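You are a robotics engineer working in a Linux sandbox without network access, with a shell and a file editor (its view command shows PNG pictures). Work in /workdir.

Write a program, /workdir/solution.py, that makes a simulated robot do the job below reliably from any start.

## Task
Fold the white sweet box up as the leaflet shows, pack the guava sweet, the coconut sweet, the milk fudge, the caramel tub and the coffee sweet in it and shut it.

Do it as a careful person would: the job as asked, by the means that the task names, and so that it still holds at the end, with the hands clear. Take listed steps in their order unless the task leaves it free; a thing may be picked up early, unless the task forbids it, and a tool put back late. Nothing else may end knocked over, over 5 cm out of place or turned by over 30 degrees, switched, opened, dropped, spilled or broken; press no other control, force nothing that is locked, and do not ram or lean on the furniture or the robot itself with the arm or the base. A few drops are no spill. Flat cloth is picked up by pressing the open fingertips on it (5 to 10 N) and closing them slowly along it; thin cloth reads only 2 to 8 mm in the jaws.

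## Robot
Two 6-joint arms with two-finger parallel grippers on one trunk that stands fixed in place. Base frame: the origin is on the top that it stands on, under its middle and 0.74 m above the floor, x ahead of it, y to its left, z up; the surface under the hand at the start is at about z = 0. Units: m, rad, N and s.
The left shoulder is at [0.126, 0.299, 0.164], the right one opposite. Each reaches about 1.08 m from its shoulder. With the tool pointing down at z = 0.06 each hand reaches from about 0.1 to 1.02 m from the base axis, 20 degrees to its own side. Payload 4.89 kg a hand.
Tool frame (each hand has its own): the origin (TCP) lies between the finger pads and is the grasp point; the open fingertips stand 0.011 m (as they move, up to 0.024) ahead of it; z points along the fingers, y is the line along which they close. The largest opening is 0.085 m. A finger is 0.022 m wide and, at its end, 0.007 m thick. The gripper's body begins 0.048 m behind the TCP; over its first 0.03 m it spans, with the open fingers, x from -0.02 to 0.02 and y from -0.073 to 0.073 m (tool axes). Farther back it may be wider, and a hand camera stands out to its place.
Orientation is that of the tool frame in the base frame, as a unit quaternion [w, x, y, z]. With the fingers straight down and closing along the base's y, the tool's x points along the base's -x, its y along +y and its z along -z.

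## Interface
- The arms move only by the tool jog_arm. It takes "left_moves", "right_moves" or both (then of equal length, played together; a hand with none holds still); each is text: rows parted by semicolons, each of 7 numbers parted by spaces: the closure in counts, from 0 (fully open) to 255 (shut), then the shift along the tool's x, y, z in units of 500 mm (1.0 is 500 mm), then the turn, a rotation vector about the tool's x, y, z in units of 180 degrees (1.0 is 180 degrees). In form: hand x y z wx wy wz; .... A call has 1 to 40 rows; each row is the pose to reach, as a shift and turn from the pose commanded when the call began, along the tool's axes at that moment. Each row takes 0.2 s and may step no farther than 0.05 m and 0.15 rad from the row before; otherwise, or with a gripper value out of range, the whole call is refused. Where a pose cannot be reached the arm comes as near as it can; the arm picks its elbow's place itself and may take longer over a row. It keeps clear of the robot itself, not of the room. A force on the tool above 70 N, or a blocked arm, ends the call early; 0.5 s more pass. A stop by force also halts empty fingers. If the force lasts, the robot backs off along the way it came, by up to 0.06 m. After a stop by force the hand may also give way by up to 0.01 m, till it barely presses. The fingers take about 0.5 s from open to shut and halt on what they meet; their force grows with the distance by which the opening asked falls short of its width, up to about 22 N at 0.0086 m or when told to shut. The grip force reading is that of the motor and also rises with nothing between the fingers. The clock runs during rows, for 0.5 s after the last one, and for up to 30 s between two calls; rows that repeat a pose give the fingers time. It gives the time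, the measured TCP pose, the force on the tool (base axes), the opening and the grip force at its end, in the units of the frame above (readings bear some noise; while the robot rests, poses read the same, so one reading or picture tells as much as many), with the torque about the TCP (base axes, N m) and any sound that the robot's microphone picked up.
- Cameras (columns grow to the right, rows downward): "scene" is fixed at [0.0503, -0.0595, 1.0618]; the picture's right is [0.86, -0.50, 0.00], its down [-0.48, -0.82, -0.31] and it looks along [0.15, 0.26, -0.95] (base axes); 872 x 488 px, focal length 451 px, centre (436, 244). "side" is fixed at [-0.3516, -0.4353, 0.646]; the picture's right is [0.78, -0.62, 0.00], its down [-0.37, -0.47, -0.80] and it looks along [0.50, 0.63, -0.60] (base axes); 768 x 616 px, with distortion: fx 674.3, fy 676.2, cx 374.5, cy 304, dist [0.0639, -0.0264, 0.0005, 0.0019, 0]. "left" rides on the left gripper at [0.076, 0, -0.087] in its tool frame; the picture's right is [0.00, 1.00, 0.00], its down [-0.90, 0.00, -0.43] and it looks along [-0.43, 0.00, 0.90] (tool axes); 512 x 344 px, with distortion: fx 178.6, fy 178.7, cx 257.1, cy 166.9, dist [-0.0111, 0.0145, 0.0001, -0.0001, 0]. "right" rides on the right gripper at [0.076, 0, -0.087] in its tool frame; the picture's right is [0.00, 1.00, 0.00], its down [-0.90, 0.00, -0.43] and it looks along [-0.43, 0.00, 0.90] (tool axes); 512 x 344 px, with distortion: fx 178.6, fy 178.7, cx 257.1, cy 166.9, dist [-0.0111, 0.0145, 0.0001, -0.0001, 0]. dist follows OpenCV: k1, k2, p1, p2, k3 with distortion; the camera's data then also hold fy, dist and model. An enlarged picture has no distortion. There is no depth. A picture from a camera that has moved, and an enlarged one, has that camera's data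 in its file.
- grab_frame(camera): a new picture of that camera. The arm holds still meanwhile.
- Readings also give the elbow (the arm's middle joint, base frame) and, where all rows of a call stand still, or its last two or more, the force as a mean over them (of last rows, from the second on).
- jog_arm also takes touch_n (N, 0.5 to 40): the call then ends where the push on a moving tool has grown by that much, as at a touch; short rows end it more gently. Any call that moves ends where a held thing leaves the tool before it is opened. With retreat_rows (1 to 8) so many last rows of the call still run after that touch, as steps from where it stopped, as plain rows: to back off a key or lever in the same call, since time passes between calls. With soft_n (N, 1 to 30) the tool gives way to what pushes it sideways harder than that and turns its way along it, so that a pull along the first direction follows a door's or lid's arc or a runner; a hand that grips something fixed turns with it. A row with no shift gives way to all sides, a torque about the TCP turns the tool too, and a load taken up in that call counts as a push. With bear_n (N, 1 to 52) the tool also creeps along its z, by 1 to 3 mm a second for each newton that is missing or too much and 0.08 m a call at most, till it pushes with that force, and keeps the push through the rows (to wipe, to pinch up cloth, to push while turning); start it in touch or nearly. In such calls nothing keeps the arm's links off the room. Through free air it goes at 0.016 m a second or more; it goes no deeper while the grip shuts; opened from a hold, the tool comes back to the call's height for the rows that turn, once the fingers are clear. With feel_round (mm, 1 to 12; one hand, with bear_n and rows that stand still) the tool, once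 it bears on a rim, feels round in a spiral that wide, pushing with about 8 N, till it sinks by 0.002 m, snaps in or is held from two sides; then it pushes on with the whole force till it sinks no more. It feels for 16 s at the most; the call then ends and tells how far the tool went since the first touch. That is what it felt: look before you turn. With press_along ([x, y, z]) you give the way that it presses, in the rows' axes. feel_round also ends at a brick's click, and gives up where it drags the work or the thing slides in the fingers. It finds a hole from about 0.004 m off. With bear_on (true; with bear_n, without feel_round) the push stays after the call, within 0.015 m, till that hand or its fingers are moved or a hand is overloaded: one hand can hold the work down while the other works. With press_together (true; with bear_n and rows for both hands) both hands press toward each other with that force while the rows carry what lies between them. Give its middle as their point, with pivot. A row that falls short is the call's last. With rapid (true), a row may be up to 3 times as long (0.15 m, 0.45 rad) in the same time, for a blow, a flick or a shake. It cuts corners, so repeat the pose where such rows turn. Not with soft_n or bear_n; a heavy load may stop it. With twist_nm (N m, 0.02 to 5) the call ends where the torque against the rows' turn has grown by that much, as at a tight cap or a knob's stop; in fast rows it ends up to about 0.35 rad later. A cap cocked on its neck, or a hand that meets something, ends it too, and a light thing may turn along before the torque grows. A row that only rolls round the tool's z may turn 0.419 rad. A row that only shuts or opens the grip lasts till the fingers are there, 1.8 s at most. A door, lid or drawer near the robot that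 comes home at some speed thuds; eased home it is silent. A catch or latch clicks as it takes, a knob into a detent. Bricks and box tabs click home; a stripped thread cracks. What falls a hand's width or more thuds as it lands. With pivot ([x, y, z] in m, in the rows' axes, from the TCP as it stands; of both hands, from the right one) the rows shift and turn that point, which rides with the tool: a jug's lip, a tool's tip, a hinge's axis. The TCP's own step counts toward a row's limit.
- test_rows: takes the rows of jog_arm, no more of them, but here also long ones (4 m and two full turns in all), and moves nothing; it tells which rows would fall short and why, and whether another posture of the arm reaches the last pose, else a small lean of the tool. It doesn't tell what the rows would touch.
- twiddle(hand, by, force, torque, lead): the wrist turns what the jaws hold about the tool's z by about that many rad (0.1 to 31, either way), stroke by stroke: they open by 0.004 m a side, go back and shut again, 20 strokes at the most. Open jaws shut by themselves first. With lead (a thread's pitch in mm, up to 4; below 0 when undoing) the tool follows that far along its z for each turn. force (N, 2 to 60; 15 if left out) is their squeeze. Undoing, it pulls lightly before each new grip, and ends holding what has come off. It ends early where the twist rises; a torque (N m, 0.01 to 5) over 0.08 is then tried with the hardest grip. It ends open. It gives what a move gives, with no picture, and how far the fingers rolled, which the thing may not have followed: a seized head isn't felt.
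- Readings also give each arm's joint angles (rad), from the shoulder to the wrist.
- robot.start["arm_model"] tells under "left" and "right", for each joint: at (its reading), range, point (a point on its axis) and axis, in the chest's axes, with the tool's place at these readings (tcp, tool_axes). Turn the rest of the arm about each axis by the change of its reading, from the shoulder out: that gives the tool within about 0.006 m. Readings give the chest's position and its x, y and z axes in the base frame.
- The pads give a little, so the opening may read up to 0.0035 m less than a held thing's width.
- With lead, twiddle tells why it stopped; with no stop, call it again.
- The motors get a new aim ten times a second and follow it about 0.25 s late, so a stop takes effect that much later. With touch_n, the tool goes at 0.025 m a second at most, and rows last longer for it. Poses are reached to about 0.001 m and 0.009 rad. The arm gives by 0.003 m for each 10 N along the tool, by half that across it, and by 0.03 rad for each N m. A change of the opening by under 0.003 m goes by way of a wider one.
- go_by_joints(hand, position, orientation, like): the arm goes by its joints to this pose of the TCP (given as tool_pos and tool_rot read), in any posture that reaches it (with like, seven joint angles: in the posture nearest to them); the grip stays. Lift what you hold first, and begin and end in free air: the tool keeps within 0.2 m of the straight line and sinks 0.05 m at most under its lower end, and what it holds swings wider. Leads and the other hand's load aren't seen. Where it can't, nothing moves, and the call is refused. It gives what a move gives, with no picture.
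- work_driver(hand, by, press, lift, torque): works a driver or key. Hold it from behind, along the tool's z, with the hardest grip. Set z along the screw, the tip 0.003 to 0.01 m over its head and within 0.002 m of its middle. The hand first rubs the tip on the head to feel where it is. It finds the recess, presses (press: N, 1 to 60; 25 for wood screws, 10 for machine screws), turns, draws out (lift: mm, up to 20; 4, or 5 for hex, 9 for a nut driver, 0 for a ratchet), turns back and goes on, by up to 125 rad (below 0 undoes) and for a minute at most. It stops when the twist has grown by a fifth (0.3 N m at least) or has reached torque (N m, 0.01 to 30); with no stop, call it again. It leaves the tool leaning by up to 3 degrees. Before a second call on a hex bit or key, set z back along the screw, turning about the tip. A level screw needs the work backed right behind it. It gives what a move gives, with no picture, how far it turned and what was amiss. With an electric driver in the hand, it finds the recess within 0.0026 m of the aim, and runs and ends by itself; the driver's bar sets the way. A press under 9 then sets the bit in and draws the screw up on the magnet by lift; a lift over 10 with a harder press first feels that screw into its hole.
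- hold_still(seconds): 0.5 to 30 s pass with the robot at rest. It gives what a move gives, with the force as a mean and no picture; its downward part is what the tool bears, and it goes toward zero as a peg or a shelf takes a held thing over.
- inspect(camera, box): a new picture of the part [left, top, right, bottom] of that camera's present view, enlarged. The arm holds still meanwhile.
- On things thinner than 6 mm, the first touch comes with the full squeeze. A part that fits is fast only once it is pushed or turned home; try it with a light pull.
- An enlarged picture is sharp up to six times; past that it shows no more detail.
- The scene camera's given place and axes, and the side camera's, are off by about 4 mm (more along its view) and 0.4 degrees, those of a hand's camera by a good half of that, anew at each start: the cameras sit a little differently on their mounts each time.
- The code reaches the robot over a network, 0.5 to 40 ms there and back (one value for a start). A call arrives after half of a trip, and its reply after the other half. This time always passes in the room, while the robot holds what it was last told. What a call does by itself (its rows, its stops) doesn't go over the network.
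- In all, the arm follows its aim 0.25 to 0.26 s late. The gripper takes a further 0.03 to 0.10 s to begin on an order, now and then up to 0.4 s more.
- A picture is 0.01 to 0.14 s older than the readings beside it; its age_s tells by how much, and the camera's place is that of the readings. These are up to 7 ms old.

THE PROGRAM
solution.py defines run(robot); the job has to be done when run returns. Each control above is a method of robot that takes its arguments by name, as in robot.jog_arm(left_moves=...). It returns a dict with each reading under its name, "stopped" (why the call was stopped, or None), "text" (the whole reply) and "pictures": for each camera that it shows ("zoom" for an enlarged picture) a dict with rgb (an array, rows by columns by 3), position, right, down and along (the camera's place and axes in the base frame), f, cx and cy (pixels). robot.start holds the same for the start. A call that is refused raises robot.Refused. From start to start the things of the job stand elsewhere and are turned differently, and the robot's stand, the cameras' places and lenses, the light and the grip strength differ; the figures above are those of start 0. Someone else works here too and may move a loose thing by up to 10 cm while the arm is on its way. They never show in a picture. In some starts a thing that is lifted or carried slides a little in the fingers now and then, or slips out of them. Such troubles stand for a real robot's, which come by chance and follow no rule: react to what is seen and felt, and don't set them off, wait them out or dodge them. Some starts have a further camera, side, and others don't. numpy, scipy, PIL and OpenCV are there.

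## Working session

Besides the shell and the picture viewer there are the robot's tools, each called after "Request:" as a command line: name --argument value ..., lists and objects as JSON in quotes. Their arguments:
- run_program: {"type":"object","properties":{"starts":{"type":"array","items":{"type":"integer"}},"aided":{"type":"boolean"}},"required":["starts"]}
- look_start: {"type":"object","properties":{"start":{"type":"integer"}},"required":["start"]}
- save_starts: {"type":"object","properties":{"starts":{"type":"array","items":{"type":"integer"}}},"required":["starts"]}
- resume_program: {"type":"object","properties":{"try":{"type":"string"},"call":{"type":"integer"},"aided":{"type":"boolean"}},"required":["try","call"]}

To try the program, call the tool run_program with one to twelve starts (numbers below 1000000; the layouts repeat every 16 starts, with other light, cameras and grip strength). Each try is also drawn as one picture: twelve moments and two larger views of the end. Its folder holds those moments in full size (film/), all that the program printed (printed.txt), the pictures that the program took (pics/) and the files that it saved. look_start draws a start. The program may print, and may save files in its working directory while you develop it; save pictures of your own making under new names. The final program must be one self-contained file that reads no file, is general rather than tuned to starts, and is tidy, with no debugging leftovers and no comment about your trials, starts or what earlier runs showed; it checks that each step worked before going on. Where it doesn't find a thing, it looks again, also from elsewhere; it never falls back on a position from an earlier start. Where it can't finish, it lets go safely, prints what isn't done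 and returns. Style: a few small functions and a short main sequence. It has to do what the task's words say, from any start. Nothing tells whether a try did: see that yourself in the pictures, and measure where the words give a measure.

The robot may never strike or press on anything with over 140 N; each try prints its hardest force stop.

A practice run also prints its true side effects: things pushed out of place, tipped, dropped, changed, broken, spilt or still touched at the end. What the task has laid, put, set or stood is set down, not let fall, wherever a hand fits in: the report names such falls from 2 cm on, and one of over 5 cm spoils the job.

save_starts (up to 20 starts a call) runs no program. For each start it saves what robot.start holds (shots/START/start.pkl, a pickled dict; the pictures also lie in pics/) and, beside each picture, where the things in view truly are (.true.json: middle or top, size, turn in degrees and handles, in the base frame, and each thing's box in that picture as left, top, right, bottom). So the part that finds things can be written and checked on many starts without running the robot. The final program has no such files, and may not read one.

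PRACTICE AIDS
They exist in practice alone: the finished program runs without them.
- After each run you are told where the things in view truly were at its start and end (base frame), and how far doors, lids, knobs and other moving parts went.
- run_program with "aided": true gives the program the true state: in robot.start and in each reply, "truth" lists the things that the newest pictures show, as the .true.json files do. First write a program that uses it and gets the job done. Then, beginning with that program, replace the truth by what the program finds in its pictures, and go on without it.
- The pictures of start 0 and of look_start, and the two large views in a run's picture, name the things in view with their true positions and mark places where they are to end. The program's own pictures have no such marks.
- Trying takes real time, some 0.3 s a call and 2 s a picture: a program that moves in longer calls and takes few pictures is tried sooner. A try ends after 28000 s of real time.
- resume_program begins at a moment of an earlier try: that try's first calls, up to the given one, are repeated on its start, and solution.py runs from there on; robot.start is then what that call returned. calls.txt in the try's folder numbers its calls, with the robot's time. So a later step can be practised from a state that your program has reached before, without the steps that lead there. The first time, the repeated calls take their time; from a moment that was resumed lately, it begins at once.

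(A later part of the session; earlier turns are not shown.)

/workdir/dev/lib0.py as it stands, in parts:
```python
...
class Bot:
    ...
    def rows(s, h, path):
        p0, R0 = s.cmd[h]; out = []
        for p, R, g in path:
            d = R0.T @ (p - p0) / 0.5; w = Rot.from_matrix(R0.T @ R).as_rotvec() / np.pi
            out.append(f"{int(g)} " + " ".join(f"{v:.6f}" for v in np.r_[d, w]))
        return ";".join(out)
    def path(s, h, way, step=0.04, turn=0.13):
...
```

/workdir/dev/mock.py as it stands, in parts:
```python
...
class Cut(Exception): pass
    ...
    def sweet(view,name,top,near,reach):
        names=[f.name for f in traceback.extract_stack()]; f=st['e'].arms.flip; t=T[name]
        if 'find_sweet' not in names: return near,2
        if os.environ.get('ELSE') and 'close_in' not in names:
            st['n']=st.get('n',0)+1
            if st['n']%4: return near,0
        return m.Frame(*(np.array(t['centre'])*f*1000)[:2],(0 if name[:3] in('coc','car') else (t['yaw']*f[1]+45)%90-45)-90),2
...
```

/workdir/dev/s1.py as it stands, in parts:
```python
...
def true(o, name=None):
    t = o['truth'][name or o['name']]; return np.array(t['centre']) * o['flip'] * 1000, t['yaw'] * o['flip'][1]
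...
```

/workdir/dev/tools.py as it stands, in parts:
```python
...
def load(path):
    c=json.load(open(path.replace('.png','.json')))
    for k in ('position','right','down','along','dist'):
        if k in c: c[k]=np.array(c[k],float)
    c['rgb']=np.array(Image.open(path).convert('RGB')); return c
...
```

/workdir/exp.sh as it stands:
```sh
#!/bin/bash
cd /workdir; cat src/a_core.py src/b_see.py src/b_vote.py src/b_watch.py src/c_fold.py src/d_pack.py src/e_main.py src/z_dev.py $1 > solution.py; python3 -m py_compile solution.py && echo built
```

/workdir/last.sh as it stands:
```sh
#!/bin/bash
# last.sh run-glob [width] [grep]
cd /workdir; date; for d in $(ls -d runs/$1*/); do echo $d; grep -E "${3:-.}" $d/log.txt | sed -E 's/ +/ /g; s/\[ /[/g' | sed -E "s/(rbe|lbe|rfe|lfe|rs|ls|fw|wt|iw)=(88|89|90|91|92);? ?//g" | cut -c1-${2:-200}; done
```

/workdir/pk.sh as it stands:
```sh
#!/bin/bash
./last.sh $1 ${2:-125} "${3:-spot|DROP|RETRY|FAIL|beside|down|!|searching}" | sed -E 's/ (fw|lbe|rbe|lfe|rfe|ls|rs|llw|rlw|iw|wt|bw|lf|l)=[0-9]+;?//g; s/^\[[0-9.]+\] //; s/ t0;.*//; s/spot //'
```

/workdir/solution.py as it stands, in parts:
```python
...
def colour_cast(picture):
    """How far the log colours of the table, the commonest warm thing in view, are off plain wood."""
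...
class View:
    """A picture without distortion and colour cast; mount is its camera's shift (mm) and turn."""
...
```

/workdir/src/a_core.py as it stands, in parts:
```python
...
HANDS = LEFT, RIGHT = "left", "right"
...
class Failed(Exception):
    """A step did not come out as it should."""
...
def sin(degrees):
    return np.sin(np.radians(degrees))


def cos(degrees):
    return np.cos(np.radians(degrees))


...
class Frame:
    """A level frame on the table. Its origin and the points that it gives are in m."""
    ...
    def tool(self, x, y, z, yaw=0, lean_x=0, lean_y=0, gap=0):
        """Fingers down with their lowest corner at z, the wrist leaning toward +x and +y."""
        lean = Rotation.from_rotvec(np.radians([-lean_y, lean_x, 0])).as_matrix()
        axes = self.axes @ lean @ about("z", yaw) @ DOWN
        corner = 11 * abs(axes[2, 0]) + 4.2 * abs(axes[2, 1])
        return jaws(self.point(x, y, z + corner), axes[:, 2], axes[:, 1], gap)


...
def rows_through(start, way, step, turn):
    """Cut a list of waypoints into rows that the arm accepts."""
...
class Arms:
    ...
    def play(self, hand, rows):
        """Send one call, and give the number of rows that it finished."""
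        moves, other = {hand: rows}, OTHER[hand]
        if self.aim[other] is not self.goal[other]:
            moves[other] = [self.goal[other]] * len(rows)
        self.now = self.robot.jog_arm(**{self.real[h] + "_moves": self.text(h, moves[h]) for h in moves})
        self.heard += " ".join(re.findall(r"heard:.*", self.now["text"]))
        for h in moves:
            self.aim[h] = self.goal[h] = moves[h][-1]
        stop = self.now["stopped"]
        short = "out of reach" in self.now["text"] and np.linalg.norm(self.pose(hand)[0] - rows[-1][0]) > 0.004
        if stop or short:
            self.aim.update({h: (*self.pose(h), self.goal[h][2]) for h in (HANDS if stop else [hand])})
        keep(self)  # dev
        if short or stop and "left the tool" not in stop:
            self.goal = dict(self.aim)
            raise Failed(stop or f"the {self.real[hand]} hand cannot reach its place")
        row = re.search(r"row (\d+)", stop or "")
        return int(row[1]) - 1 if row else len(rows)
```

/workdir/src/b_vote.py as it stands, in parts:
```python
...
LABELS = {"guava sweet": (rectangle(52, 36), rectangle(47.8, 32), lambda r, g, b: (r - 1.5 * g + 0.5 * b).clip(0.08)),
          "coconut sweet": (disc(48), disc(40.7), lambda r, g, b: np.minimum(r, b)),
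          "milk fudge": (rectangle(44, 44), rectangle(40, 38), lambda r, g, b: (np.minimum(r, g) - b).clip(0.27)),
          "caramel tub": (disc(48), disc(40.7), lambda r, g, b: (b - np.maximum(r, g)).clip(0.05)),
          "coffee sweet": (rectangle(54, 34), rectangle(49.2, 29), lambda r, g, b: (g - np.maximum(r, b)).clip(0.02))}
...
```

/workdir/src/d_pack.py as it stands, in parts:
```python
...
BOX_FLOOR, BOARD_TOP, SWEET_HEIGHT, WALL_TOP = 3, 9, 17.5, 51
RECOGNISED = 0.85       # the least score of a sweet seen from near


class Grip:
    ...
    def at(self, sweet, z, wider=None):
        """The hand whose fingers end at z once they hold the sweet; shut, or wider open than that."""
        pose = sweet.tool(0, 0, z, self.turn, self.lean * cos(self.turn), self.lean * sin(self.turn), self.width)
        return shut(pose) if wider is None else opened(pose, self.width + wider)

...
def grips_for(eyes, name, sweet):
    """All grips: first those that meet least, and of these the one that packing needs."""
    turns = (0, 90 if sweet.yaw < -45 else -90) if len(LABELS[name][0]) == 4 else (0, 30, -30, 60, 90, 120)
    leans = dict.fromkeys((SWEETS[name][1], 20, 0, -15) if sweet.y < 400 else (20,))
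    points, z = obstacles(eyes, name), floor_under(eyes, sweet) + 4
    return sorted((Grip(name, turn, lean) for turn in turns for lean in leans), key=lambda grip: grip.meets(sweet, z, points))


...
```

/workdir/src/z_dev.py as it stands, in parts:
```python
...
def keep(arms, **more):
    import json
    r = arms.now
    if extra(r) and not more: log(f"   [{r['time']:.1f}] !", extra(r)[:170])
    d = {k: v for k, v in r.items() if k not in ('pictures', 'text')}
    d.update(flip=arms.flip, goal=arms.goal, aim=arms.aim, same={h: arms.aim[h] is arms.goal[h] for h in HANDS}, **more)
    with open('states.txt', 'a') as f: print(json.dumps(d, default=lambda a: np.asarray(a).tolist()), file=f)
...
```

```bash
cd /workdir; grep -l "out of reach" runs/05[6-9]*/log.txt runs/06*/log.txt; grep -h "out of reach" runs/05[6-9]*/log.txt runs/061*/log.txt | cut -c1-170 | head; python3 - <<'EOF'
import json,glob,numpy as np,pickle
for s in range(16):
    f=sorted(glob.glob(f'shots/{s}/pics/*.true.json'))
    T={}
    for g in f:
        d=json.load(open(g))
        d=d if isinstance(d,list) else d.get('things') or d.get('truth')
        for t in d: T[t['name']]=t
    print(s,[(n[:4],round(T[n]['centre'][1]*1000),round(T[n]['yaw'])) for n in ('guava sweet','milk fudge','coffee sweet') if n in T])
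S=pickle.load(open('shots/0/start.pkl','rb'))
for h in ('left','right'): print([np.round(j['range'],2).tolist() for j in S['arm_model'][h]['joints']] if 'joints' in S['arm_model'][h] else S['arm_model'][h])
EOF
```

```text
runs/063_start7/log.txt
0 [('guav', -143, 91), ('milk', 37, 81), ('coff', 217, 90)]
1 [('guav', 298, -89), ('milk', 118, -99), ('coff', -62, -90)]
2 [('guav', 346, -84), ('milk', 166, -94), ('coff', -14, -85)]
3 [('guav', 303, -87), ('milk', 123, -97), ('coff', -57, -88)]
4 [('guav', 346, -89), ('milk', 167, -99), ('coff', -13, -90)]
5 [('guav', 344, -88), ('milk', 164, -98), ('coff', -16, -89)]
6 [('guav', 349, -86), ('milk', 169, -96), ('coff', -11, -87)]
7 [('guav', 352, -89), ('milk', 172, -99), ('coff', -7, -90)]
8 [('guav', 353, -86), ('milk', 173, -96), ('coff', -7, -87)]
9 [('guav', 44, -88), ('milk', -136, -98), ('coff', -316, -89)]
10 [('guav', 350, -86), ('milk', 170, -96), ('coff', -10, -87)]
11 [('guav', 356, -89), ('milk', 176, -99), ('coff', -4, -90)]
12 [('guav', 297, -86), ('milk', 117, -96), ('coff', -63, -87)]
13 [('guav', 108, 90), ('milk', 288, 80), ('coff', 468, 89)]
14 [('guav', 44, -81), ('milk', -136, -91), ('coff', -315, -82)]
15 [('guav', 348, -86), ('milk', 168, -96), ('coff', -12, -87)]
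{'at': [-0.49498, -0.17157, 0.0, 1.94185, 1.77029, 1.5708, -0.49515], 'range': [[-2.96706, 2.96706], [-1.65806, 1.95477], [0.0, 0.0], [0.03491, 2.86234], [-1.15192, 4.76475], [-2.96706, 2.96706], [-3.05433, 3.05433]], 'point': [[0.06, 0.42, 0.0], [0.1256, 0.2986, 0.0], [0.1256, 0.2986, 0.0], [-0.0005, 0.3794, 0.4188], [0.3376, 0.5619, 0.3411], [0.3979, 0.4501, 0.3411], [0.4859, 0.4976, 0.2411]], 'axis': [[0.0, 0.0, -1.0], [-0.475, 0.88, 0.0], [0.0, 0.0, 0.0], [-0.475, 0.88, 0.0], [0.475, -0.88, 0.0], [0.88, 0.475, 0.0], [-0.0001, 0.0, 1.0]], 'slides': [False, False, False, False, False, False, False], 'tcp': [0.4859, 0.4976, 0.0991], 'tool_axes': [[-1.0, 0.0002, -0.0001], [0.0002, 1.0, 0.0], [0.0001, 0.0, -1.0]]}
{'at': [0.55414, 0.19391, 0.0, 1.50657, 1.70065, 1.5708, 0.55414], 'range': [[-2.96706, 2.96706], [-1.65806, 1.95477], [0.0, 0.0], [0.03491, 2.86234], [-1.15192, 4.76475], [-2.96706, 2.96706], [-3.05433, 3.05433]], 'point': [[0.06, -0.42, 0.0], [-0.0126, -0.3026, 0.0], [-0.0126, -0.3026, 0.0], [0.126, -0.371, 0.4171], [0.4565, -0.1664, 0.3664], [0.3897, -0.0584, 0.3664], [0.4748, -0.0058, 0.2664]], 'axis': [[0.0, 0.0, 1.0], [-0.5262, 0.8504, 0.0], [0.0, 0.0, 0.0], [-0.5262, 0.8504, 0.0], [0.5262, -0.8504, 0.0], [-0.8504, -0.5262, -0.0003], [0.0002, 0.0001, -1.0]], 'slides': [False, False, False, False, False, False, False], 'tcp': [0.4748, -0.0058, 0.1244], 'tool_axes': [[-1.0, 0.0001, -0.0002], [0.0001, 1.0, 0.0001], [0.0002, 0.0001, -1.0]]}
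```

```bash
cd /workdir; python3 - <<'EOF'
import re
p='src/a_core.py'; s=open(p).read()
old=s[s.index('        stop = self.now["stopped"]\n'):s.index('        row = re.search')]
new='''        stop, short = self.now["stopped"], "out of reach" in self.now["text"]
        if stop or short:
            self.aim.update({h: (*self.pose(h), self.goal[h][2]) for h in (HANDS if stop else [hand])})
        keep(self)  # dev
        arrived = len(rows_through(self.aim[hand], rows[-1:], 0.004, 0.03)) == 1
        if short and not arrived or stop and "left the tool" not in stop:
            self.goal = dict(self.aim)
            raise Failed(stop or f"the {self.real[hand]} hand cannot reach its place")
'''
s=s.replace(old,new); open(p,'w').write(s)
p='src/d_pack.py'; s=open(p).read()
s=s.replace('''        pose = sweet.tool(0, 0, z, self.turn, self.lean * cos(self.turn), self.lean * sin(self.turn), self.width)
''','''        yaw = (sweet.yaw + self.turn - WRIST_END) % 180 + WRIST_END
        pose = Frame(sweet.x, sweet.y, yaw).tool(0, 0, z, 0, self.lean, 0, self.width)
''')
s=s.replace('''RECOGNISED = 0.85       # the least score of a sweet seen from near
''','''RECOGNISED = 0.85       # the least score of a sweet seen from near
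WRIST_END = -108        # the least yaw to which the right wrist turns there
''')
s=s.replace('''    turns = (0, 90 if sweet.yaw < -45 else -90) if len(LABELS[name][0]) == 4 else (0, 30, -30, 60, 90, 120)
''','''    turns = range(0, 180, 90 if len(LABELS[name][0]) == 4 else 30)
''')
open(p,'w').write(s)
EOF
./exp.sh
```

```text
built
```

Request:
run_program --starts '[19,24,25,27,29,30]' --aided true

```text
start 19: the program ran to its end; ended at 769 s after 517 calls; force stops 0; side effects: none; picture: runs/064_start19/film.png
truly, at the start (base frame, m): white sweet box middle [0.107, 0.16, 0.002], turned 172.0 degrees; guava sweet middle [0.331, 0.303, 0.018], turned -87.0 degrees; white sweet box inside top [0.107, 0.159, 0.003], turned 172.0 degrees; coconut sweet middle [0.329, 0.213, 0.018], turned -91.0 degrees; milk fudge middle [0.327, 0.123, 0.018], turned -97.0 degrees; caramel tub middle [0.324, 0.033, 0.018], turned -91.0 degrees; coffee sweet middle [0.322, -0.057, 0.018], turned -88.0 degrees; yellow face cloth middle [0.356, 0.613, 0.02], its own corners [[0.258, 0.627, 0.003], [0.335, 0.556, 0.003], [0.529, 0.632, 0.003], [0.325, 0.723, 0.005]], 34% lying open; sweet box leaflet middle [0.529, 0.156, 0.133], turned -90.0 degrees; sweets board middle [0.327, 0.123, 0.005], turned -91.0 degrees
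truly, at the end (base frame, m): white sweet box middle [0.09, 0.197, 0.002], turned 91.0 degrees; guava sweet middle [0.118, 0.225, 0.012], turned -91.0 degrees; white sweet box inside top [0.088, 0.197, 0.003], turned 91.0 degrees; coconut sweet middle [0.056, 0.249, 0.012], turned -91.0 degrees; milk fudge middle [0.056, 0.198, 0.012], turned -90.0 degrees; caramel tub middle [0.057, 0.143, 0.012], turned -97.0 degrees; coffee sweet middle [0.116, 0.169, 0.012], turned -90.0 degrees; white sweet box wall top middle [0.171, 0.198, 0.051], turned to 85.7 degrees (shut 90.0, open 0.0); white sweet box lid flap middle [0.162, 0.198, 0.031], turned to 87.3 degrees (shut 90.0, open 0.0); white sweet box front wall middle [0.174, 0.198, 0.026], turned to 89.4 degrees (shut 90.0, open 0.0); white sweet box inner wall middle [0.167, 0.198, 0.027], turned to 93.4 degrees (shut 90.0, open 0.0); white sweet box back wall middle [0.005, 0.196, 0.026], turned to 87.5 degrees (shut 90.0, open 0.0); white sweet box right front ear middle [0.17, 0.26, 0.026], turned to 89.6 degrees (shut 90.0, open 0.0); white sweet box left front ear middle [0.171, 0.136, 0.026], turned to 89.6 degrees (shut 90.0, open 0.0); white sweet box lid middle [0.083, 0.197, 0.051], turned to 92.4 degrees (shut 90.0, open 0.0); white sweet box left back ear middle [0.009, 0.132, 0.026], turned to 89.4 degrees (shut 90.0, open 0.0)
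truly, parts that move: white sweet box left lid wing turns from 90 (shut) to 0 (open) degrees: 0 at the start, 0 to 172 on the way, 101.5 at the end; white sweet box lid flap turns from 90 (shut) to 0 (open) degrees: 0 at the start, -37.2 to 106.2 on the way, 87.3 at the end; white sweet box left back ear turns from 90 (shut) to 0 (open) degrees: 0 at the start, -78.8 to 172 on the way, 89.4 at the end; white sweet box lid turns from 90 (shut) to 0 (open) degrees: 0 at the start, -1.5 to 92.4 on the way, 92.4 at the end; white sweet box back wall turns from 90 (shut) to 0 (open) degrees: -0 at the start, -0.9 to 90.6 on the way, 87.5 at the end; white sweet box left front ear turns from 90 (shut) to 0 (open) degrees: -0 at the start, -78.8 to 172 on the way, 89.6 at the end; white sweet box left side turns from 90 (shut) to 0 (open) degrees: 0 at the start, 0 to 161 on the way, 90 at the end; white sweet box front wall turns from 90 (shut) to 0 (open) degrees: -0 at the start, -0.1 to 90.6 on the way, 89.4 at the end
Trying again: the milk fudge has slipped out.
Trying again: the coffee sweet has slipped out.
The box is folded, packed and shut.

start 24: the program ran to its end; ended at 21 s after 14 calls; force stops 0; side effects: none; picture: runs/064_start24/film.png
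truly, at the start (base frame, m): white sweet box middle [0.059, 0.153, 0.002], turned 176.0 degrees; guava sweet middle [0.255, 0.353, 0.018], turned -86.0 degrees; white sweet box inside top [0.059, 0.151, 0.003], turned 176.0 degrees; coconut sweet middle [0.255, 0.263, 0.018], turned -90.0 degrees; milk fudge middle [0.254, 0.173, 0.018], turned -96.0 degrees; caramel tub middle [0.254, 0.083, 0.018], turned -90.0 degrees; coffee sweet middle [0.253, -0.007, 0.018], turned -87.0 degrees; sweet box leaflet middle [0.465, 0.215, 0.133], turned -82.0 degrees; yellow face cloth middle [0.306, 0.663, 0.02], its own corners [[0.208, 0.677, 0.003], [0.285, 0.605, 0.003], [0.479, 0.682, 0.003], [0.275, 0.773, 0.005]], 34% lying open; sweets board middle [0.254, 0.173, 0.005], turned -90.0 degrees; white sweet box left front ear middle [0.183, 0.254, 0.002], turned to -0.0 degrees (shut 90.0, open 0.0); white sweet box left back ear middle [0.167, 0.036, 0.002], turned to 0.0 degrees (shut 90.0, open 0.0); white sweet box left side middle [0.175, 0.144, 0.002], turned to 0.0 degrees (shut 90.0, open 0.0)
truly, at the end (base frame, m): white sweet box middle [0.059, 0.153, 0.002], turned 176.0 degrees; guava sweet middle [0.255, 0.353, 0.018], turned -86.0 degrees; white sweet box inside top [0.059, 0.151, 0.003], turned 176.0 degrees; coconut sweet middle [0.255, 0.263, 0.018], turned -90.0 degrees; milk fudge middle [0.254, 0.173, 0.018], turned -96.0 degrees; caramel tub middle [0.254, 0.083, 0.018], turned -90.0 degrees; coffee sweet middle [0.253, -0.007, 0.018], turned -87.0 degrees; sweet box leaflet middle [0.465, 0.215, 0.133], turned -82.0 degrees; sweets board middle [0.254, 0.173, 0.005], turned -90.0 degrees; red sock middle [0.295, -0.303, 0.008], its own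 corners (two of the hem, then the upper outer ends) [[0.153, -0.271, 0.012], [0.289, -0.369, 0.008], [0.446, -0.291, 0.011], [0.418, -0.242, 0.016]], the middle of its top edge [0.266, -0.299, 0.006], 100% lying open; red sock middle [0.294, -0.299, 0.002], its own corners (two of the hem, then the upper outer ends) [[0.152, -0.267, 0.004], [0.289, -0.366, 0.002], [0.447, -0.288, 0.003], [0.417, -0.236, 0.006]], the middle of its top edge [0.266, -0.295, 0.001], 100% lying open; white sweet box left side middle [0.175, 0.144, 0.002], turned to 0.0 degrees (shut 90.0, open 0.0); white sweet box left front ear middle [0.183, 0.254, 0.002], turned to -0.0 degrees (shut 90.0, open 0.0); white sweet box left back ear middle [0.167, 0.036, 0.002], turned to 0.0 degrees (shut 90.0, open 0.0); white sweet box left lid wing middle [0.149, -0.07, 0.002], turned to 0.0 degrees (shut 90.0, open 0.0); white sweet box front wall middle [0.068, 0.262, 0.002], turned to -0.0 degrees (shut 90.0, open 0.0)
truly, parts that move: white sweet box left front ear turns from 90 (shut) to 0 (open) degrees: -0 at the start, -0 to -0 on the way, -0 at the end; white sweet box left back ear turns from 90 (shut) to 0 (open) degrees: 0 at the start, 0 to 0 on the way, 0 at the end; white sweet box left side turns from 90 (shut) to 0 (open) degrees: 0 at the start, 0 to 0 on the way, 0 at the end; white sweet box left lid wing turns from 90 (shut) to 0 (open) degrees: 0 at the start, 0 to 0 on the way, 0 at the end; white sweet box lid flap turns from 90 (shut) to 0 (open) degrees: 0 at the start, 0 to 0 on the way, 0 at the end; white sweet box lid turns from 90 (shut) to 0 (open) degrees: 0 at the start, 0 to 0 on the way, 0 at the end; white sweet box front wall turns from 90 (shut) to 0 (open)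 degrees: -0 at the start, -0 to -0 on the way, -0 at the end
Stopped: the blank and the board are not to be seen. Not done: find the blank, calibrate the hand cameras, fold the side walls, fold the ears, fold the front wall, fold the lid, pack the sweets, shut the box.

start 25: the program ran to its end; ended at 644 s after 396 calls; force stops 0; side effects: none; picture: runs/064_start25/film.png
truly, at the start (base frame, m): white sweet box middle [0.047, -0.157, 0.002], turned 180.0 degrees; guava sweet middle [0.281, 0.044, 0.018], turned -88.0 degrees; white sweet box inside top [0.047, -0.158, 0.003], turned 180.0 degrees; coconut sweet middle [0.278, -0.046, 0.018], turned -92.0 degrees; milk fudge middle [0.275, -0.136, 0.018], turned -98.0 degrees; caramel tub middle [0.271, -0.226, 0.018], turned -92.0 degrees; coffee sweet middle [0.268, -0.316, 0.018], turned -89.0 degrees; sweet box leaflet middle [0.44, -0.147, 0.133], turned -89.0 degrees; sweets board middle [0.275, -0.136, 0.005], turned -92.0 degrees; red sock middle [0.295, -0.603, 0.008], its own corners (two of the hem, then the upper outer ends) [[0.153, -0.571, 0.012], [0.289, -0.669, 0.008], [0.446, -0.591, 0.011], [0.418, -0.542, 0.016]], the middle of its top edge [0.266, -0.599, 0.006], 100% lying open; red sock middle [0.295, -0.599, 0.002], its own corners (two of the hem, then the upper outer ends) [[0.152, -0.567, 0.004], [0.289, -0.666, 0.002], [0.447, -0.588, 0.003], [0.417, -0.536, 0.006]], the middle of its top edge [0.266, -0.595, 0.001], 100% lying open; white sweet box left front ear middle [0.164, -0.048, 0.002], turned to -0.0 degrees (shut 90.0, open 0.0); white sweet box left side middle [0.163, -0.158, 0.002], turned to 0.0 degrees (shut 90.0, open 0.0); white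 sweet box left back ear middle [0.162, -0.266, 0.002], turned to 0.0 degrees (shut 90.0, open 0.0); white sweet box front wall middle [0.047, -0.048, 0.002], turned to -0.0 degrees (shut 90.0, open 0.0); white sweet box wall top middle [0.048, -0.02, 0.002], turned to -0.0 degrees (shut 90.0, open 0.0)
truly, at the end (base frame, m): white sweet box middle [0.081, -0.194, 0.002], turned 90.0 degrees; guava sweet middle [0.111, -0.223, 0.012], turned -87.0 degrees; white sweet box inside top [0.079, -0.194, 0.003], turned 90.0 degrees; coconut sweet middle [0.049, -0.247, 0.012], turned -92.0 degrees; milk fudge middle [0.048, -0.195, 0.012], turned -90.0 degrees; caramel tub middle [0.047, -0.143, 0.012], turned -97.0 degrees; coffee sweet middle [0.106, -0.166, 0.012], turned -90.0 degrees; white sweet box wall top middle [0.162, -0.195, 0.051], turned to 87.5 degrees (shut 90.0, open 0.0); white sweet box lid flap middle [0.154, -0.195, 0.03], turned to 87.1 degrees (shut 90.0, open 0.0); white sweet box front wall middle [0.165, -0.195, 0.026], turned to 89.4 degrees (shut 90.0, open 0.0); white sweet box inner wall middle [0.158, -0.195, 0.027], turned to 91.7 degrees (shut 90.0, open 0.0); white sweet box back wall middle [-0.004, -0.194, 0.026], turned to 87.5 degrees (shut 90.0, open 0.0); white sweet box left front ear middle [0.162, -0.257, 0.026], turned to 89.6 degrees (shut 90.0, open 0.0); white sweet box right front ear middle [0.162, -0.133, 0.026], turned to 89.6 degrees (shut 90.0, open 0.0); white sweet box left back ear middle [0.0, -0.258, 0.026], turned to 89.4 degrees (shut 90.0, open 0.0); white sweet box lid middle [0.074, -0.194, 0.051], turned to 92.5 degrees (shut 90.0, open 0.0)
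truly, parts that move: white sweet box left front ear turns from 90 (shut) to 0 (open) degrees: -0 at the start, -78.9 to 172 on the way, 89.6 at the end; white sweet box left side turns from 90 (shut) to 0 (open) degrees: 0 at the start, 0 to 161.4 on the way, 90.2 at the end; white sweet box left back ear turns from 90 (shut) to 0 (open) degrees: 0 at the start, -78.9 to 172 on the way, 89.4 at the end; white sweet box front wall turns from 90 (shut) to 0 (open) degrees: -0 at the start, -0 to 90.6 on the way, 89.4 at the end; white sweet box wall top turns from 90 (shut) to 0 (open) degrees: -0 at the start, -0 to 97.7 on the way, 87.5 at the end; white sweet box inner wall turns from 90 (shut) to 0 (open) degrees: 0 at the start, 0 to 109.1 on the way, 91.7 at the end; white sweet box left lid wing turns from 90 (shut) to 0 (open) degrees: 0 at the start, 0 to 172 on the way, 101.4 at the end; white sweet box back wall turns from 90 (shut) to 0 (open) degrees: -0 at the start, -0.1 to 90.6 on the way, 87.5 at the end
The box is folded, packed and shut.

start 27: the program ran to its end; ended at 682 s after 445 calls; force stops 0; side effects: none; picture: runs/064_start27/film.png
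truly, at the start (base frame, m): white sweet box middle [0.046, 0.199, 0.002], turned 163.0 degrees; guava sweet middle [0.271, 0.356, 0.018], turned -89.0 degrees; white sweet box inside top [0.045, 0.197, 0.003], turned 163.0 degrees; coconut sweet middle [0.267, 0.266, 0.018], turned -93.0 degrees; milk fudge middle [0.263, 0.176, 0.018], turned -99.0 degrees; caramel tub middle [0.258, 0.086, 0.018], turned -93.0 degrees; coffee sweet middle [0.254, -0.004, 0.018], turned -90.0 degrees; sweet box leaflet middle [0.442, 0.117, 0.133], turned -84.0 degrees; yellow face cloth middle [0.306, 0.663, 0.02], its own corners [[0.208, 0.677, 0.003], [0.285, 0.606, 0.003], [0.479, 0.682, 0.003], [0.275, 0.773, 0.005]], 34% lying open
truly, at the end (base frame, m): white sweet box middle [0.085, 0.197, 0.002], turned 90.0 degrees; guava sweet middle [0.113, 0.225, 0.012], turned -92.0 degrees; white sweet box inside top [0.083, 0.197, 0.003], turned 90.0 degrees; coconut sweet middle [0.051, 0.247, 0.012], turned -93.0 degrees; milk fudge middle [0.052, 0.196, 0.012], turned -89.0 degrees; caramel tub middle [0.048, 0.145, 0.012], turned -92.0 degrees; coffee sweet middle [0.11, 0.164, 0.012], turned -89.0 degrees; white sweet box wall top middle [0.166, 0.197, 0.051], turned to 86.8 degrees (shut 90.0, open 0.0); white sweet box lid flap middle [0.157, 0.197, 0.03], turned to 87.0 degrees (shut 90.0, open 0.0); white sweet box front wall middle [0.169, 0.197, 0.026], turned to 89.4 degrees (shut 90.0, open 0.0); white sweet box inner wall middle [0.162, 0.197, 0.027], turned to 92.3 degrees (shut 90.0, open 0.0); white sweet box back wall middle [-0.001, 0.196, 0.026], turned to 87.5 degrees (shut 90.0, open 0.0); white sweet box right front ear middle [0.165, 0.259, 0.026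], turned to 89.6 degrees (shut 90.0, open 0.0); white sweet box left front ear middle [0.166, 0.135, 0.026], turned to 89.6 degrees (shut 90.0, open 0.0); white sweet box lid middle [0.077, 0.196, 0.05], turned to 92.6 degrees (shut 90.0, open 0.0); white sweet box left back ear middle [0.004, 0.132, 0.026], turned to 89.4 degrees (shut 90.0, open 0.0)
truly, parts that move: white sweet box left lid wing turns from 90 (shut) to 0 (open) degrees: 0 at the start, 0 to 168.3 on the way, 99.2 at the end; white sweet box left back ear turns from 90 (shut) to 0 (open) degrees: 0 at the start, -78.8 to 172 on the way, 89.4 at the end; white sweet box left front ear turns from 90 (shut) to 0 (open) degrees: -0 at the start, -78.9 to 172 on the way, 89.6 at the end; white sweet box left side turns from 90 (shut) to 0 (open) degrees: 0 at the start, 0 to 161.2 on the way, 90.2 at the end; white sweet box front wall turns from 90 (shut) to 0 (open) degrees: -0 at the start, -0.1 to 90.6 on the way, 89.4 at the end; white sweet box wall top turns from 90 (shut) to 0 (open) degrees: -0 at the start, -0 to 97.7 on the way, 86.8 at the end; white sweet box inner wall turns from 90 (shut) to 0 (open) degrees: -0 at the start, -0 to 109.5 on the way, 92.3 at the end; white sweet box back wall turns from 90 (shut) to 0 (open) degrees: -0 at the start, -0.2 to 90.5 on the way, 87.5 at the end
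Trying again: the coffee sweet is not between the fingers.
The box is folded, packed and shut.

start 29: the program ran to its end; ended at 366 s after 178 calls; force stops 0; side effects: none; picture: runs/064_start29/film.png
truly, at the start (base frame, m): white sweet box middle [0.032, 0.201, 0.002], turned 156.0 degrees; guava sweet middle [0.243, 0.108, 0.018], turned 90.0 degrees; white sweet box inside top [0.031, 0.199, 0.003], turned 156.0 degrees; coconut sweet middle [0.249, 0.198, 0.018], turned 86.0 degrees; milk fudge middle [0.255, 0.288, 0.018], turned 80.0 degrees; caramel tub middle [0.261, 0.378, 0.018], turned 86.0 degrees; coffee sweet middle [0.267, 0.468, 0.018], turned 89.0 degrees; sweet box leaflet middle [0.444, 0.213, 0.133], turned -87.0 degrees; yellow face cloth middle [0.306, 0.663, 0.02], its own corners [[0.208, 0.677, 0.003], [0.285, 0.605, 0.003], [0.479, 0.682, 0.003], [0.275, 0.773, 0.005]], 34% lying open; sweets board middle [0.255, 0.288, 0.005], turned 86.0 degrees; white sweet box left side middle [0.138, 0.153, 0.002], turned to 0.0 degrees (shut 90.0, open 0.0); white sweet box left front ear middle [0.183, 0.253, 0.002], turned to -0.0 degrees (shut 90.0, open 0.0)
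truly, at the end (base frame, m): white sweet box middle [0.03, 0.199, 0.002], turned 93.0 degrees; guava sweet middle [0.243, 0.108, 0.018], turned 90.0 degrees; white sweet box inside top [0.029, 0.199, 0.003], turned 93.0 degrees; coconut sweet middle [0.249, 0.198, 0.018], turned 86.0 degrees; milk fudge middle [0.255, 0.288, 0.018], turned 80.0 degrees; caramel tub middle [0.261, 0.378, 0.018], turned 86.0 degrees; coffee sweet middle [0.267, 0.468, 0.018], turned 89.0 degrees; white sweet box wall top middle [0.111, 0.202, 0.051], turned to 88.2 degrees (shut 90.0, open 0.0); white sweet box inner wall middle [0.107, 0.202, 0.027], turned to 91.0 degrees (shut 90.0, open 0.0); white sweet box front wall middle [0.115, 0.203, 0.026], turned to 89.4 degrees (shut 90.0, open 0.0); white sweet box left front ear middle [0.114, 0.14, 0.026], turned to 89.6 degrees (shut 90.0, open 0.0); white sweet box right front ear middle [0.108, 0.264, 0.026], turned to 89.6 degrees (shut 90.0, open 0.0); white sweet box left side middle [0.034, 0.107, 0.026], turned to 90.2 degrees (shut 90.0, open 0.0); white sweet box right side middle [0.026, 0.29, 0.026], turned to 90.2 degrees (shut 90.0, open 0.0); white sweet box lid flap middle [-0.233, 0.187, 0.14], turned to -14.5 degrees (shut 90.0, open 0.0); white sweet box left lid wing middle [-0.14, 0.097, 0.098], turned to 67.5 degrees (shut 90.0, open 0.0)
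truly, parts that move: white sweet box left side turns from 90 (shut) to 0 (open) degrees: 0 at the start, 0 to 161.2 on the way, 90.2 at the end; white sweet box left front ear turns from 90 (shut) to 0 (open) degrees: -0 at the start, -78.9 to 172 on the way, 89.6 at the end; white sweet box left lid wing turns from 90 (shut) to 0 (open) degrees: 0 at the start, -0.2 to 133.4 on the way, 67.5 at the end; white sweet box left back ear turns from 90 (shut) to 0 (open) degrees: 0 at the start, -78.9 to 172 on the way, 91.6 at the end; white sweet box front wall turns from 90 (shut) to 0 (open) degrees: -0 at the start, -0.1 to 90.6 on the way, 89.4 at the end; white sweet box wall top turns from 90 (shut) to 0 (open) degrees: -0 at the start, -0 to 97.8 on the way, 88.2 at the end; white sweet box inner wall turns from 90 (shut) to 0 (open) degrees: -0 at the start, -0 to 107.9 on the way, 91 at the end; white sweet box back wall turns from 90 (shut) to 0 (open) degrees: -0 at the start, -0.4 to 90.6 on the way, 90.6 at the end
The left hand is not clear: the left hand cannot reach its place.
Stopped: the left hand cannot reach its place. Not done: fold the lid, pack the sweets, shut the box.

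start 30: the program ran to its end; ended at 653 s after 399 calls; force stops 0; side effects: none; picture: runs/064_start30/film.png
truly, at the start (base frame, m): white sweet box middle [0.026, -0.148, 0.002], turned -179.0 degrees; guava sweet middle [0.244, 0.043, 0.018], turned -81.0 degrees; white sweet box inside top [0.026, -0.15, 0.003], turned -179.0 degrees; coconut sweet middle [0.252, -0.046, 0.018], turned -85.0 degrees; milk fudge middle [0.26, -0.136, 0.018], turned -91.0 degrees; caramel tub middle [0.268, -0.225, 0.018], turned -85.0 degrees; coffee sweet middle [0.276, -0.315, 0.018], turned -82.0 degrees; sweet box leaflet middle [0.44, -0.107, 0.133], turned -88.0 degrees; red sock middle [0.294, -0.603, 0.008], its own corners (two of the hem, then the upper outer ends) [[0.153, -0.571, 0.012], [0.289, -0.669, 0.008], [0.446, -0.591, 0.011], [0.418, -0.542, 0.016]], the middle of its top edge [0.266, -0.599, 0.006], 100% lying open; sweets board middle [0.26, -0.136, 0.005], turned -85.0 degrees; red sock middle [0.294, -0.599, 0.002], its own corners (two of the hem, then the upper outer ends) [[0.152, -0.567, 0.004], [0.289, -0.666, 0.002], [0.447, -0.588, 0.003], [0.417, -0.536, 0.006]], the middle of its top edge [0.266, -0.595, 0.001], 100% lying open; white sweet box left front ear middle [0.14, -0.036, 0.002], turned to -0.0 degrees (shut 90.0, open 0.0); white sweet box left side middle [0.142, -0.146, 0.002], turned to 0.0 degrees (shut 90.0, open 0.0); white sweet box left back ear middle [0.143, -0.254, 0.002], turned to 0.0 degrees (shut 90.0, open 0.0)
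truly, at the end (base frame, m): white sweet box middle [0.085, -0.195, 0.002], turned 90.0 degrees; guava sweet middle [0.116, -0.225, 0.012], turned -87.0 degrees; white sweet box inside top [0.083, -0.195, 0.003], turned 90.0 degrees; coconut sweet middle [0.053, -0.246, 0.012], turned -85.0 degrees; milk fudge middle [0.053, -0.197, 0.012], turned -89.0 degrees; caramel tub middle [0.05, -0.144, 0.012], turned -86.0 degrees; coffee sweet middle [0.111, -0.165, 0.012], turned -90.0 degrees; white sweet box wall top middle [0.166, -0.194, 0.051], turned to 87.4 degrees (shut 90.0, open 0.0); white sweet box lid flap middle [0.158, -0.195, 0.031], turned to 87.2 degrees (shut 90.0, open 0.0); white sweet box front wall middle [0.169, -0.194, 0.026], turned to 89.4 degrees (shut 90.0, open 0.0); white sweet box inner wall middle [0.162, -0.194, 0.027], turned to 91.7 degrees (shut 90.0, open 0.0); white sweet box left front ear middle [0.166, -0.257, 0.026], turned to 89.6 degrees (shut 90.0, open 0.0); white sweet box back wall middle [0.0, -0.195, 0.026], turned to 87.5 degrees (shut 90.0, open 0.0); white sweet box right front ear middle [0.166, -0.132, 0.026], turned to 89.6 degrees (shut 90.0, open 0.0); white sweet box lid middle [0.078, -0.195, 0.051], turned to 92.4 degrees (shut 90.0, open 0.0); white sweet box right back ear middle [0.004, -0.131, 0.026], turned to 89.4 degrees (shut 90.0, open 0.0)
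truly, parts that move: white sweet box left front ear turns from 90 (shut) to 0 (open) degrees: -0 at the start, -78.9 to 172 on the way, 89.6 at the end; white sweet box left side turns from 90 (shut) to 0 (open) degrees: 0 at the start, 0 to 161.4 on the way, 90.2 at the end; white sweet box left back ear turns from 90 (shut) to 0 (open) degrees: 0 at the start, -78.9 to 172 on the way, 89.4 at the end; white sweet box inner wall turns from 90 (shut) to 0 (open) degrees: 0 at the start, 0 to 108.5 on the way, 91.7 at the end; white sweet box wall top turns from 90 (shut) to 0 (open) degrees: -0 at the start, -0 to 97.6 on the way, 87.4 at the end; white sweet box left lid wing turns from 90 (shut) to 0 (open) degrees: 0 at the start, 0 to 172 on the way, 101.7 at the end; white sweet box back wall turns from 90 (shut) to 0 (open) degrees: -0 at the start, -0.1 to 90.6 on the way, 87.5 at the end; white sweet box lid turns from 90 (shut) to 0 (open) degrees: 0 at the start, -1.4 to 92.4 on the way, 92.4 at the end
The box is folded, packed and shut.
```

```bash
cd /workdir; cat runs/064_start24/log.txt | cut -c1-160; ls runs/064_start24/pics | head -30; echo; tail -22 runs/064_start29/log.txt | sed -E 's/ (fw|lbe|rbe|lfe|rfe|ls|rs|iw|wt)=[0-9]+;?//g' | cut -c1-260
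```

```text
[0.0] STEP 0
survey [ 55. 155.  -4.] 0.031 [252. 175.  -0.] 0.32
survey [ 56. 147.  -4.] -0.031 [252. 175.  -0.] 0.23
survey [-48. 311. -37.] -0.044 [253. 175.  -0.] 0.2
FAILED the blank and the board are not to be seen
[21.1] end l: p=[307,169,346] F=[0.3,-0.5,-0.5] w=0.0 || BOX [59,153,2] -4 t0
[21.1] end r: p=[307,-231,346] F=[0.4,-0.4,-0.2] w=0.0 || BOX [59,153,2] -4 t0
000_left.json
000_left.png
000_right.json
000_right.png
000_scene.json
000_scene.png
000_side.json
000_side.png
005_left.json
005_left.png
007_right.json
007_right.png
010_left.json
010_left.png
012_right.json
012_right.png
015_left.json
015_left.png
017_right.json
017_right.png

[291.3] see fold_lid/hold [33,204,-92] d0.8 q1.00 n245 err [3.4,-1.7,0.5]
[295.9] pinch lid flap l: p=[-299,214,0] F=[0.2,-1.2,-0.1] w=2.7 || BOX [29,206,1] -92 t0; l=-1;
[300.7] lid up l: p=[-31,207,239] F=[-4.8,-1.4,-11.3] w=3.4 || BOX [29,207,2] -92 t0; bw=91; lf=-38;
[308.1] free l: p=[-238,212,219] F=[0.0,0.1,-0.3] w=85.3 || BOX [28,207,1] -92 t0; lf=-10;
[311.4] see fold_lid [31,205,-91] d0.9 q1.00 n254 err [3.4,-1.6,0.5]
[316.1] pinch lid wing l: p=[-173,339,142] F=[0.6,-0.2,-0.6] w=2.8 || BOX [28,207,1] -92 t0;
[320.2] rolled l: p=[-154,271,161] F=[-1.7,7.2,1.5] w=3.4 || BOX [28,207,1] -92 t0; l=1; lf=-23; rlw=135;
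[324.0] free l: p=[-192,313,249] F=[0.7,0.8,0.7] w=29.9 || BOX [28,207,1] -91 t0;
[328.2] beside l: p=[-187,343,130] F=[0.7,-0.4,-0.3] w=32.9 || BOX [28,207,1] -91 t0; rlw=69;
   [332.2] ! stopped in row 17 (left hand): the held thing left the tool; the commanded pose is now the measured one
[332.9] swept l: p=[-172,289,146] F=[1.3,6.2,0.1] w=19.2 || BOX [29,198,1] -88 t0; lf=-14; rlw=121;
[335.0] pinched l: p=[-180,289,139] F=[1.5,3.4,-0.5] w=7.2 || BOX [29,198,1] -88 t0; lf=-14; rlw=154;
[347.2] creased l: p=[-252,223,230] F=[-0.2,0.1,0.7] w=60.0 || BOX [29,199,1] -88 t0; lf=-14;
[348.1] see fold_lid [31,197,-88] d0.9 q0.99 n228 err [2.2,-1.9,0.2]
[352.5] pinch lid wing l: p=[-174,62,144] F=[-2.4,0.8,2.0] w=3.0 || BOX [29,199,1] -88 t0;
[356.7] rolled l: p=[-154,133,162] F=[-1.6,4.4,3.5] w=3.0 || BOX [29,199,1] -87 t0; l=7; lf=-18; llw=133;
[360.5] free l: p=[-192,87,250] F=[0.2,-0.2,-0.4] w=29.7 || BOX [29,199,1] -87 t0;
   [362.3] ! left hand out of reach, approached as far as the arm can: row 6 (row 6: the arm would meet the robot's body; short by 0.005 m and 0.105 rad)
FAILED the left hand cannot reach its place
[362.3] end l: p=[-210,80,228] F=[-0.1,0.2,0.3] w=32.7 || BOX [29,199,1] -87 t0;
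[362.3] end r: p=[51,195,28] F=[-2.0,-5.8,37.9] w=0.0 || BOX [29,199,1] -87 t0;
   [363.6] ! left hand out of reach, approached as far as the arm can: row 4 (row 4: the arm would meet the robot's body; short by 0.016 m and 0.0 rad)
```

```bash
cd /workdir; ./pk.sh 064_start19 130 "spot (milk|coff)|RETRY|FAIL|beside [0-9]|down |!" | tail -42; ./pk.sh 064_start27 130 "spot coff|RETRY|FAIL|beside [0-9]|pinch coff" | tail -14
```

```text
down 6.5 r: p=[106,219,32] F=[-1.0,-0.1,0.3] w=36.1 || BOX [81,197,2] -90
beside 13 0 20 r: p=[326,206,36] F=[0.2,-0.4,-0.6] w=60.0 || BOX [84,197,2] -90
down 6.5 r: p=[51,241,30] F=[-0.1,0.7,1.1] w=47.6 || BOX [84,197,2] -90
milk far [326,118,-97] s1.14 err [-1.0,-4.7] z0.018 t0
milk 100 [326,122,-98] s1.64 err [-1.0,-0.7] z0.018 t0
milk 58 [326,122,-97] s1.71 err [-1.0,-0.7] z0.018 t0
beside 13 0 10 r: p=[325,118,35] F=[-1.5,0.7,-0.3] w=57.3 || BOX [84,197,2] -90
 [538.2] ! stopped in row 3 (right hand): the held thing left the tool; the commanded pose is now the measured one
RETRY the milk fudge has slipped out
milk far [327,112,-100] s1.15 err [-1.3,-4.7] z0.018 t0
milk 100 [327,116,-102] s1.64 err [-0.7,-1.3] z0.018 t0
milk 58 [327,116,-100] s1.70 err [-0.7,-1.3] z0.018 t0
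beside 13 0 20 r: p=[326,109,36] F=[0.9,-0.4,-0.9] w=57.2 || BOX [84,197,2] -90
milk held [325,123,-93] s1.69 err [-0.7,-0.0] z0.079 t0
down 12.5 r: p=[326,115,38] F=[-0.7,-0.3,-0.2] w=44.0 || BOX [84,197,2] -90
milk far [326,118,-92] s1.37 err [0.0,-4.7] z0.018 t0
milk 100 [326,122,-92] s1.64 err [0.0,-1.3] z0.018 t0
milk 58 [325,122,-93] s1.69 err [-0.7,-0.7] z0.018 t0
beside 13 0 10 r: p=[324,118,37] F=[-0.7,-0.6,-0.1] w=57.3 || BOX [84,197,2] -90
milk held [52,197,-92] s1.79 err [-0.4,-0.8] z0.081 t0
down 6.5 r: p=[51,193,31] F=[0.4,0.2,3.2] w=44.0 || BOX [84,197,2] -90
milk laid [50,198,-90] s1.67 err [-0.8,-0.2] z0.012 t0
beside 13 0 0 r: p=[325,33,34] F=[-0.1,0.0,0.3] w=60.5 || BOX [84,197,2] -90
down 9.0 r: p=[52,144,32] F=[-0.1,-1.9,6.1] w=47.0 || BOX [84,197,2] -90
coff far [322,-56,-88] s1.38 err [0.0,1.3] z0.018 t0
coff 100 [322,-56,-88] s1.72 err [0.0,0.7] z0.018 t0
coff 58 [321,-57,-88] s1.75 err [-0.7,-0.0] z0.018 t0
beside 13 0 20 r: p=[321,-64,40] F=[0.9,-0.4,0.4] w=47.2 || BOX [84,197,2] -90
RETRY the coffee sweet has slipped out
coff far [322,-55,-88] s1.40 err [-1.0,1.0] z0.018 t0
coff 100 [322,-56,-88] s1.73 err [-1.0,-0.3] z0.018 t0
coff 58 [322,-56,-88] s1.73 err [-1.0,-0.3] z0.018 t0
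beside 13 0 0 r: p=[321,-56,36] F=[0.0,1.1,-1.2] w=46.9 || BOX [84,197,2] -90
coff held [320,-62,-92] s1.25 err [0.0,-4.7] z0.08 t0
down 12.5 r: p=[322,-53,36] F=[0.2,-0.9,2.6] w=34.1 || BOX [84,197,2] -90
coff far [322,-52,-92] s1.52 err [0.0,0.7] z0.018 t0
coff 100 [321,-53,-92] s1.73 err [-0.7,0.0] z0.018 t0
coff 58 [321,-54,-92] s1.73 err [-0.7,-0.7] z0.018 t0
beside 13 0 20 r: p=[320,-62,39] F=[0.7,-0.6,0.2] w=47.3 || BOX [84,197,2] -90
coff held [112,165,-90] s1.44 err [-0.5,-0.8] z0.079 t0
down 6.5 r: p=[110,160,33] F=[0.4,1.1,2.2] w=34.1 || BOX [84,197,2] -90
coff laid [110,168,-90] s1.75 err [-0.5,-0.2] z0.012 t0
RETRY the coffee sweet is not between the fingers
coff far [252,64,-92] s1.21 err [-1.0,-0.7] z0.018 t0
coff 100 [252,64,-92] s1.73 err [-1.0,-0.7] z0.018 t0
coff 58 [252,64,-92] s1.76 err [-1.0,-0.7] z0.018 t0
beside 13 0 0 r: p=[252,65,37] F=[0.4,0.2,-0.5] w=47.1 || BOX [82,197,2] -90
pinch coffee sweet r: p=[252,65,37] F=[-0.1,-0.9,-0.1] w=34.0 || BOX [82,197,2] -90
coff held [257,-5,-93] s1.35 err [-0.9,-0.6] z0.079 t0
coff far [259,-4,-92] s1.21 err [-1.3,-0.7] z0.018 t0
coff 100 [259,-4,-92] s1.73 err [-1.3,-0.7] z0.018 t0
coff 58 [259,-3,-92] s1.76 err [-1.3,0.0] z0.018 t0
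beside 13 0 20 r: p=[259,-10,39] F=[-0.3,-0.6,0.2] w=47.2 || BOX [82,197,2] -90
pinch coffee sweet r: p=[259,-10,39] F=[-0.9,0.6,0.8] w=34.0 || BOX [82,197,2] -90
coff held [106,166,-90] s1.45 err [-0.3,-1.1] z0.078 t0
coff laid [108,163,-90] s1.75 err [-0.6,-1.4] z0.012 t0
```

```bash
cd /workdir; cat > /tmp/v24.py <<'EOF'
import sys,json,cv2,numpy as np
sys.path.insert(0,'/workdir')
import solution as S
from PIL import Image
d=sys.argv[1]; rows=[]
for n in sys.argv[2:]:
    p=json.load(open(f'{d}/pics/{n}.json')); p['rgb']=np.array(Image.open(f'{d}/pics/{n}.png').convert('RGB'))
    for k in ('position','right','down','along'): p[k]=np.array(p[k])
    c=S.colour_cast(p); v=S.View(p,np.ones(3),c); print(n,c.round(2))
    a=cv2.resize(p['rgb'],(512,300)); w=cv2.resize(np.dstack([np.uint8(v.wood*255)]*3),(512,300))
    rows.append(np.vstack([a,w]))
Image.fromarray(np.hstack(rows)).save('/tmp/a.png')
EOF
python3 /tmp/v24.py runs/064_start24 000_scene 005_left 007_right
```

```text
000_scene [-0.03  0.   -0.03]
005_left [ 0.    0.   -0.01]
007_right [-0.02  0.    0.16]
```

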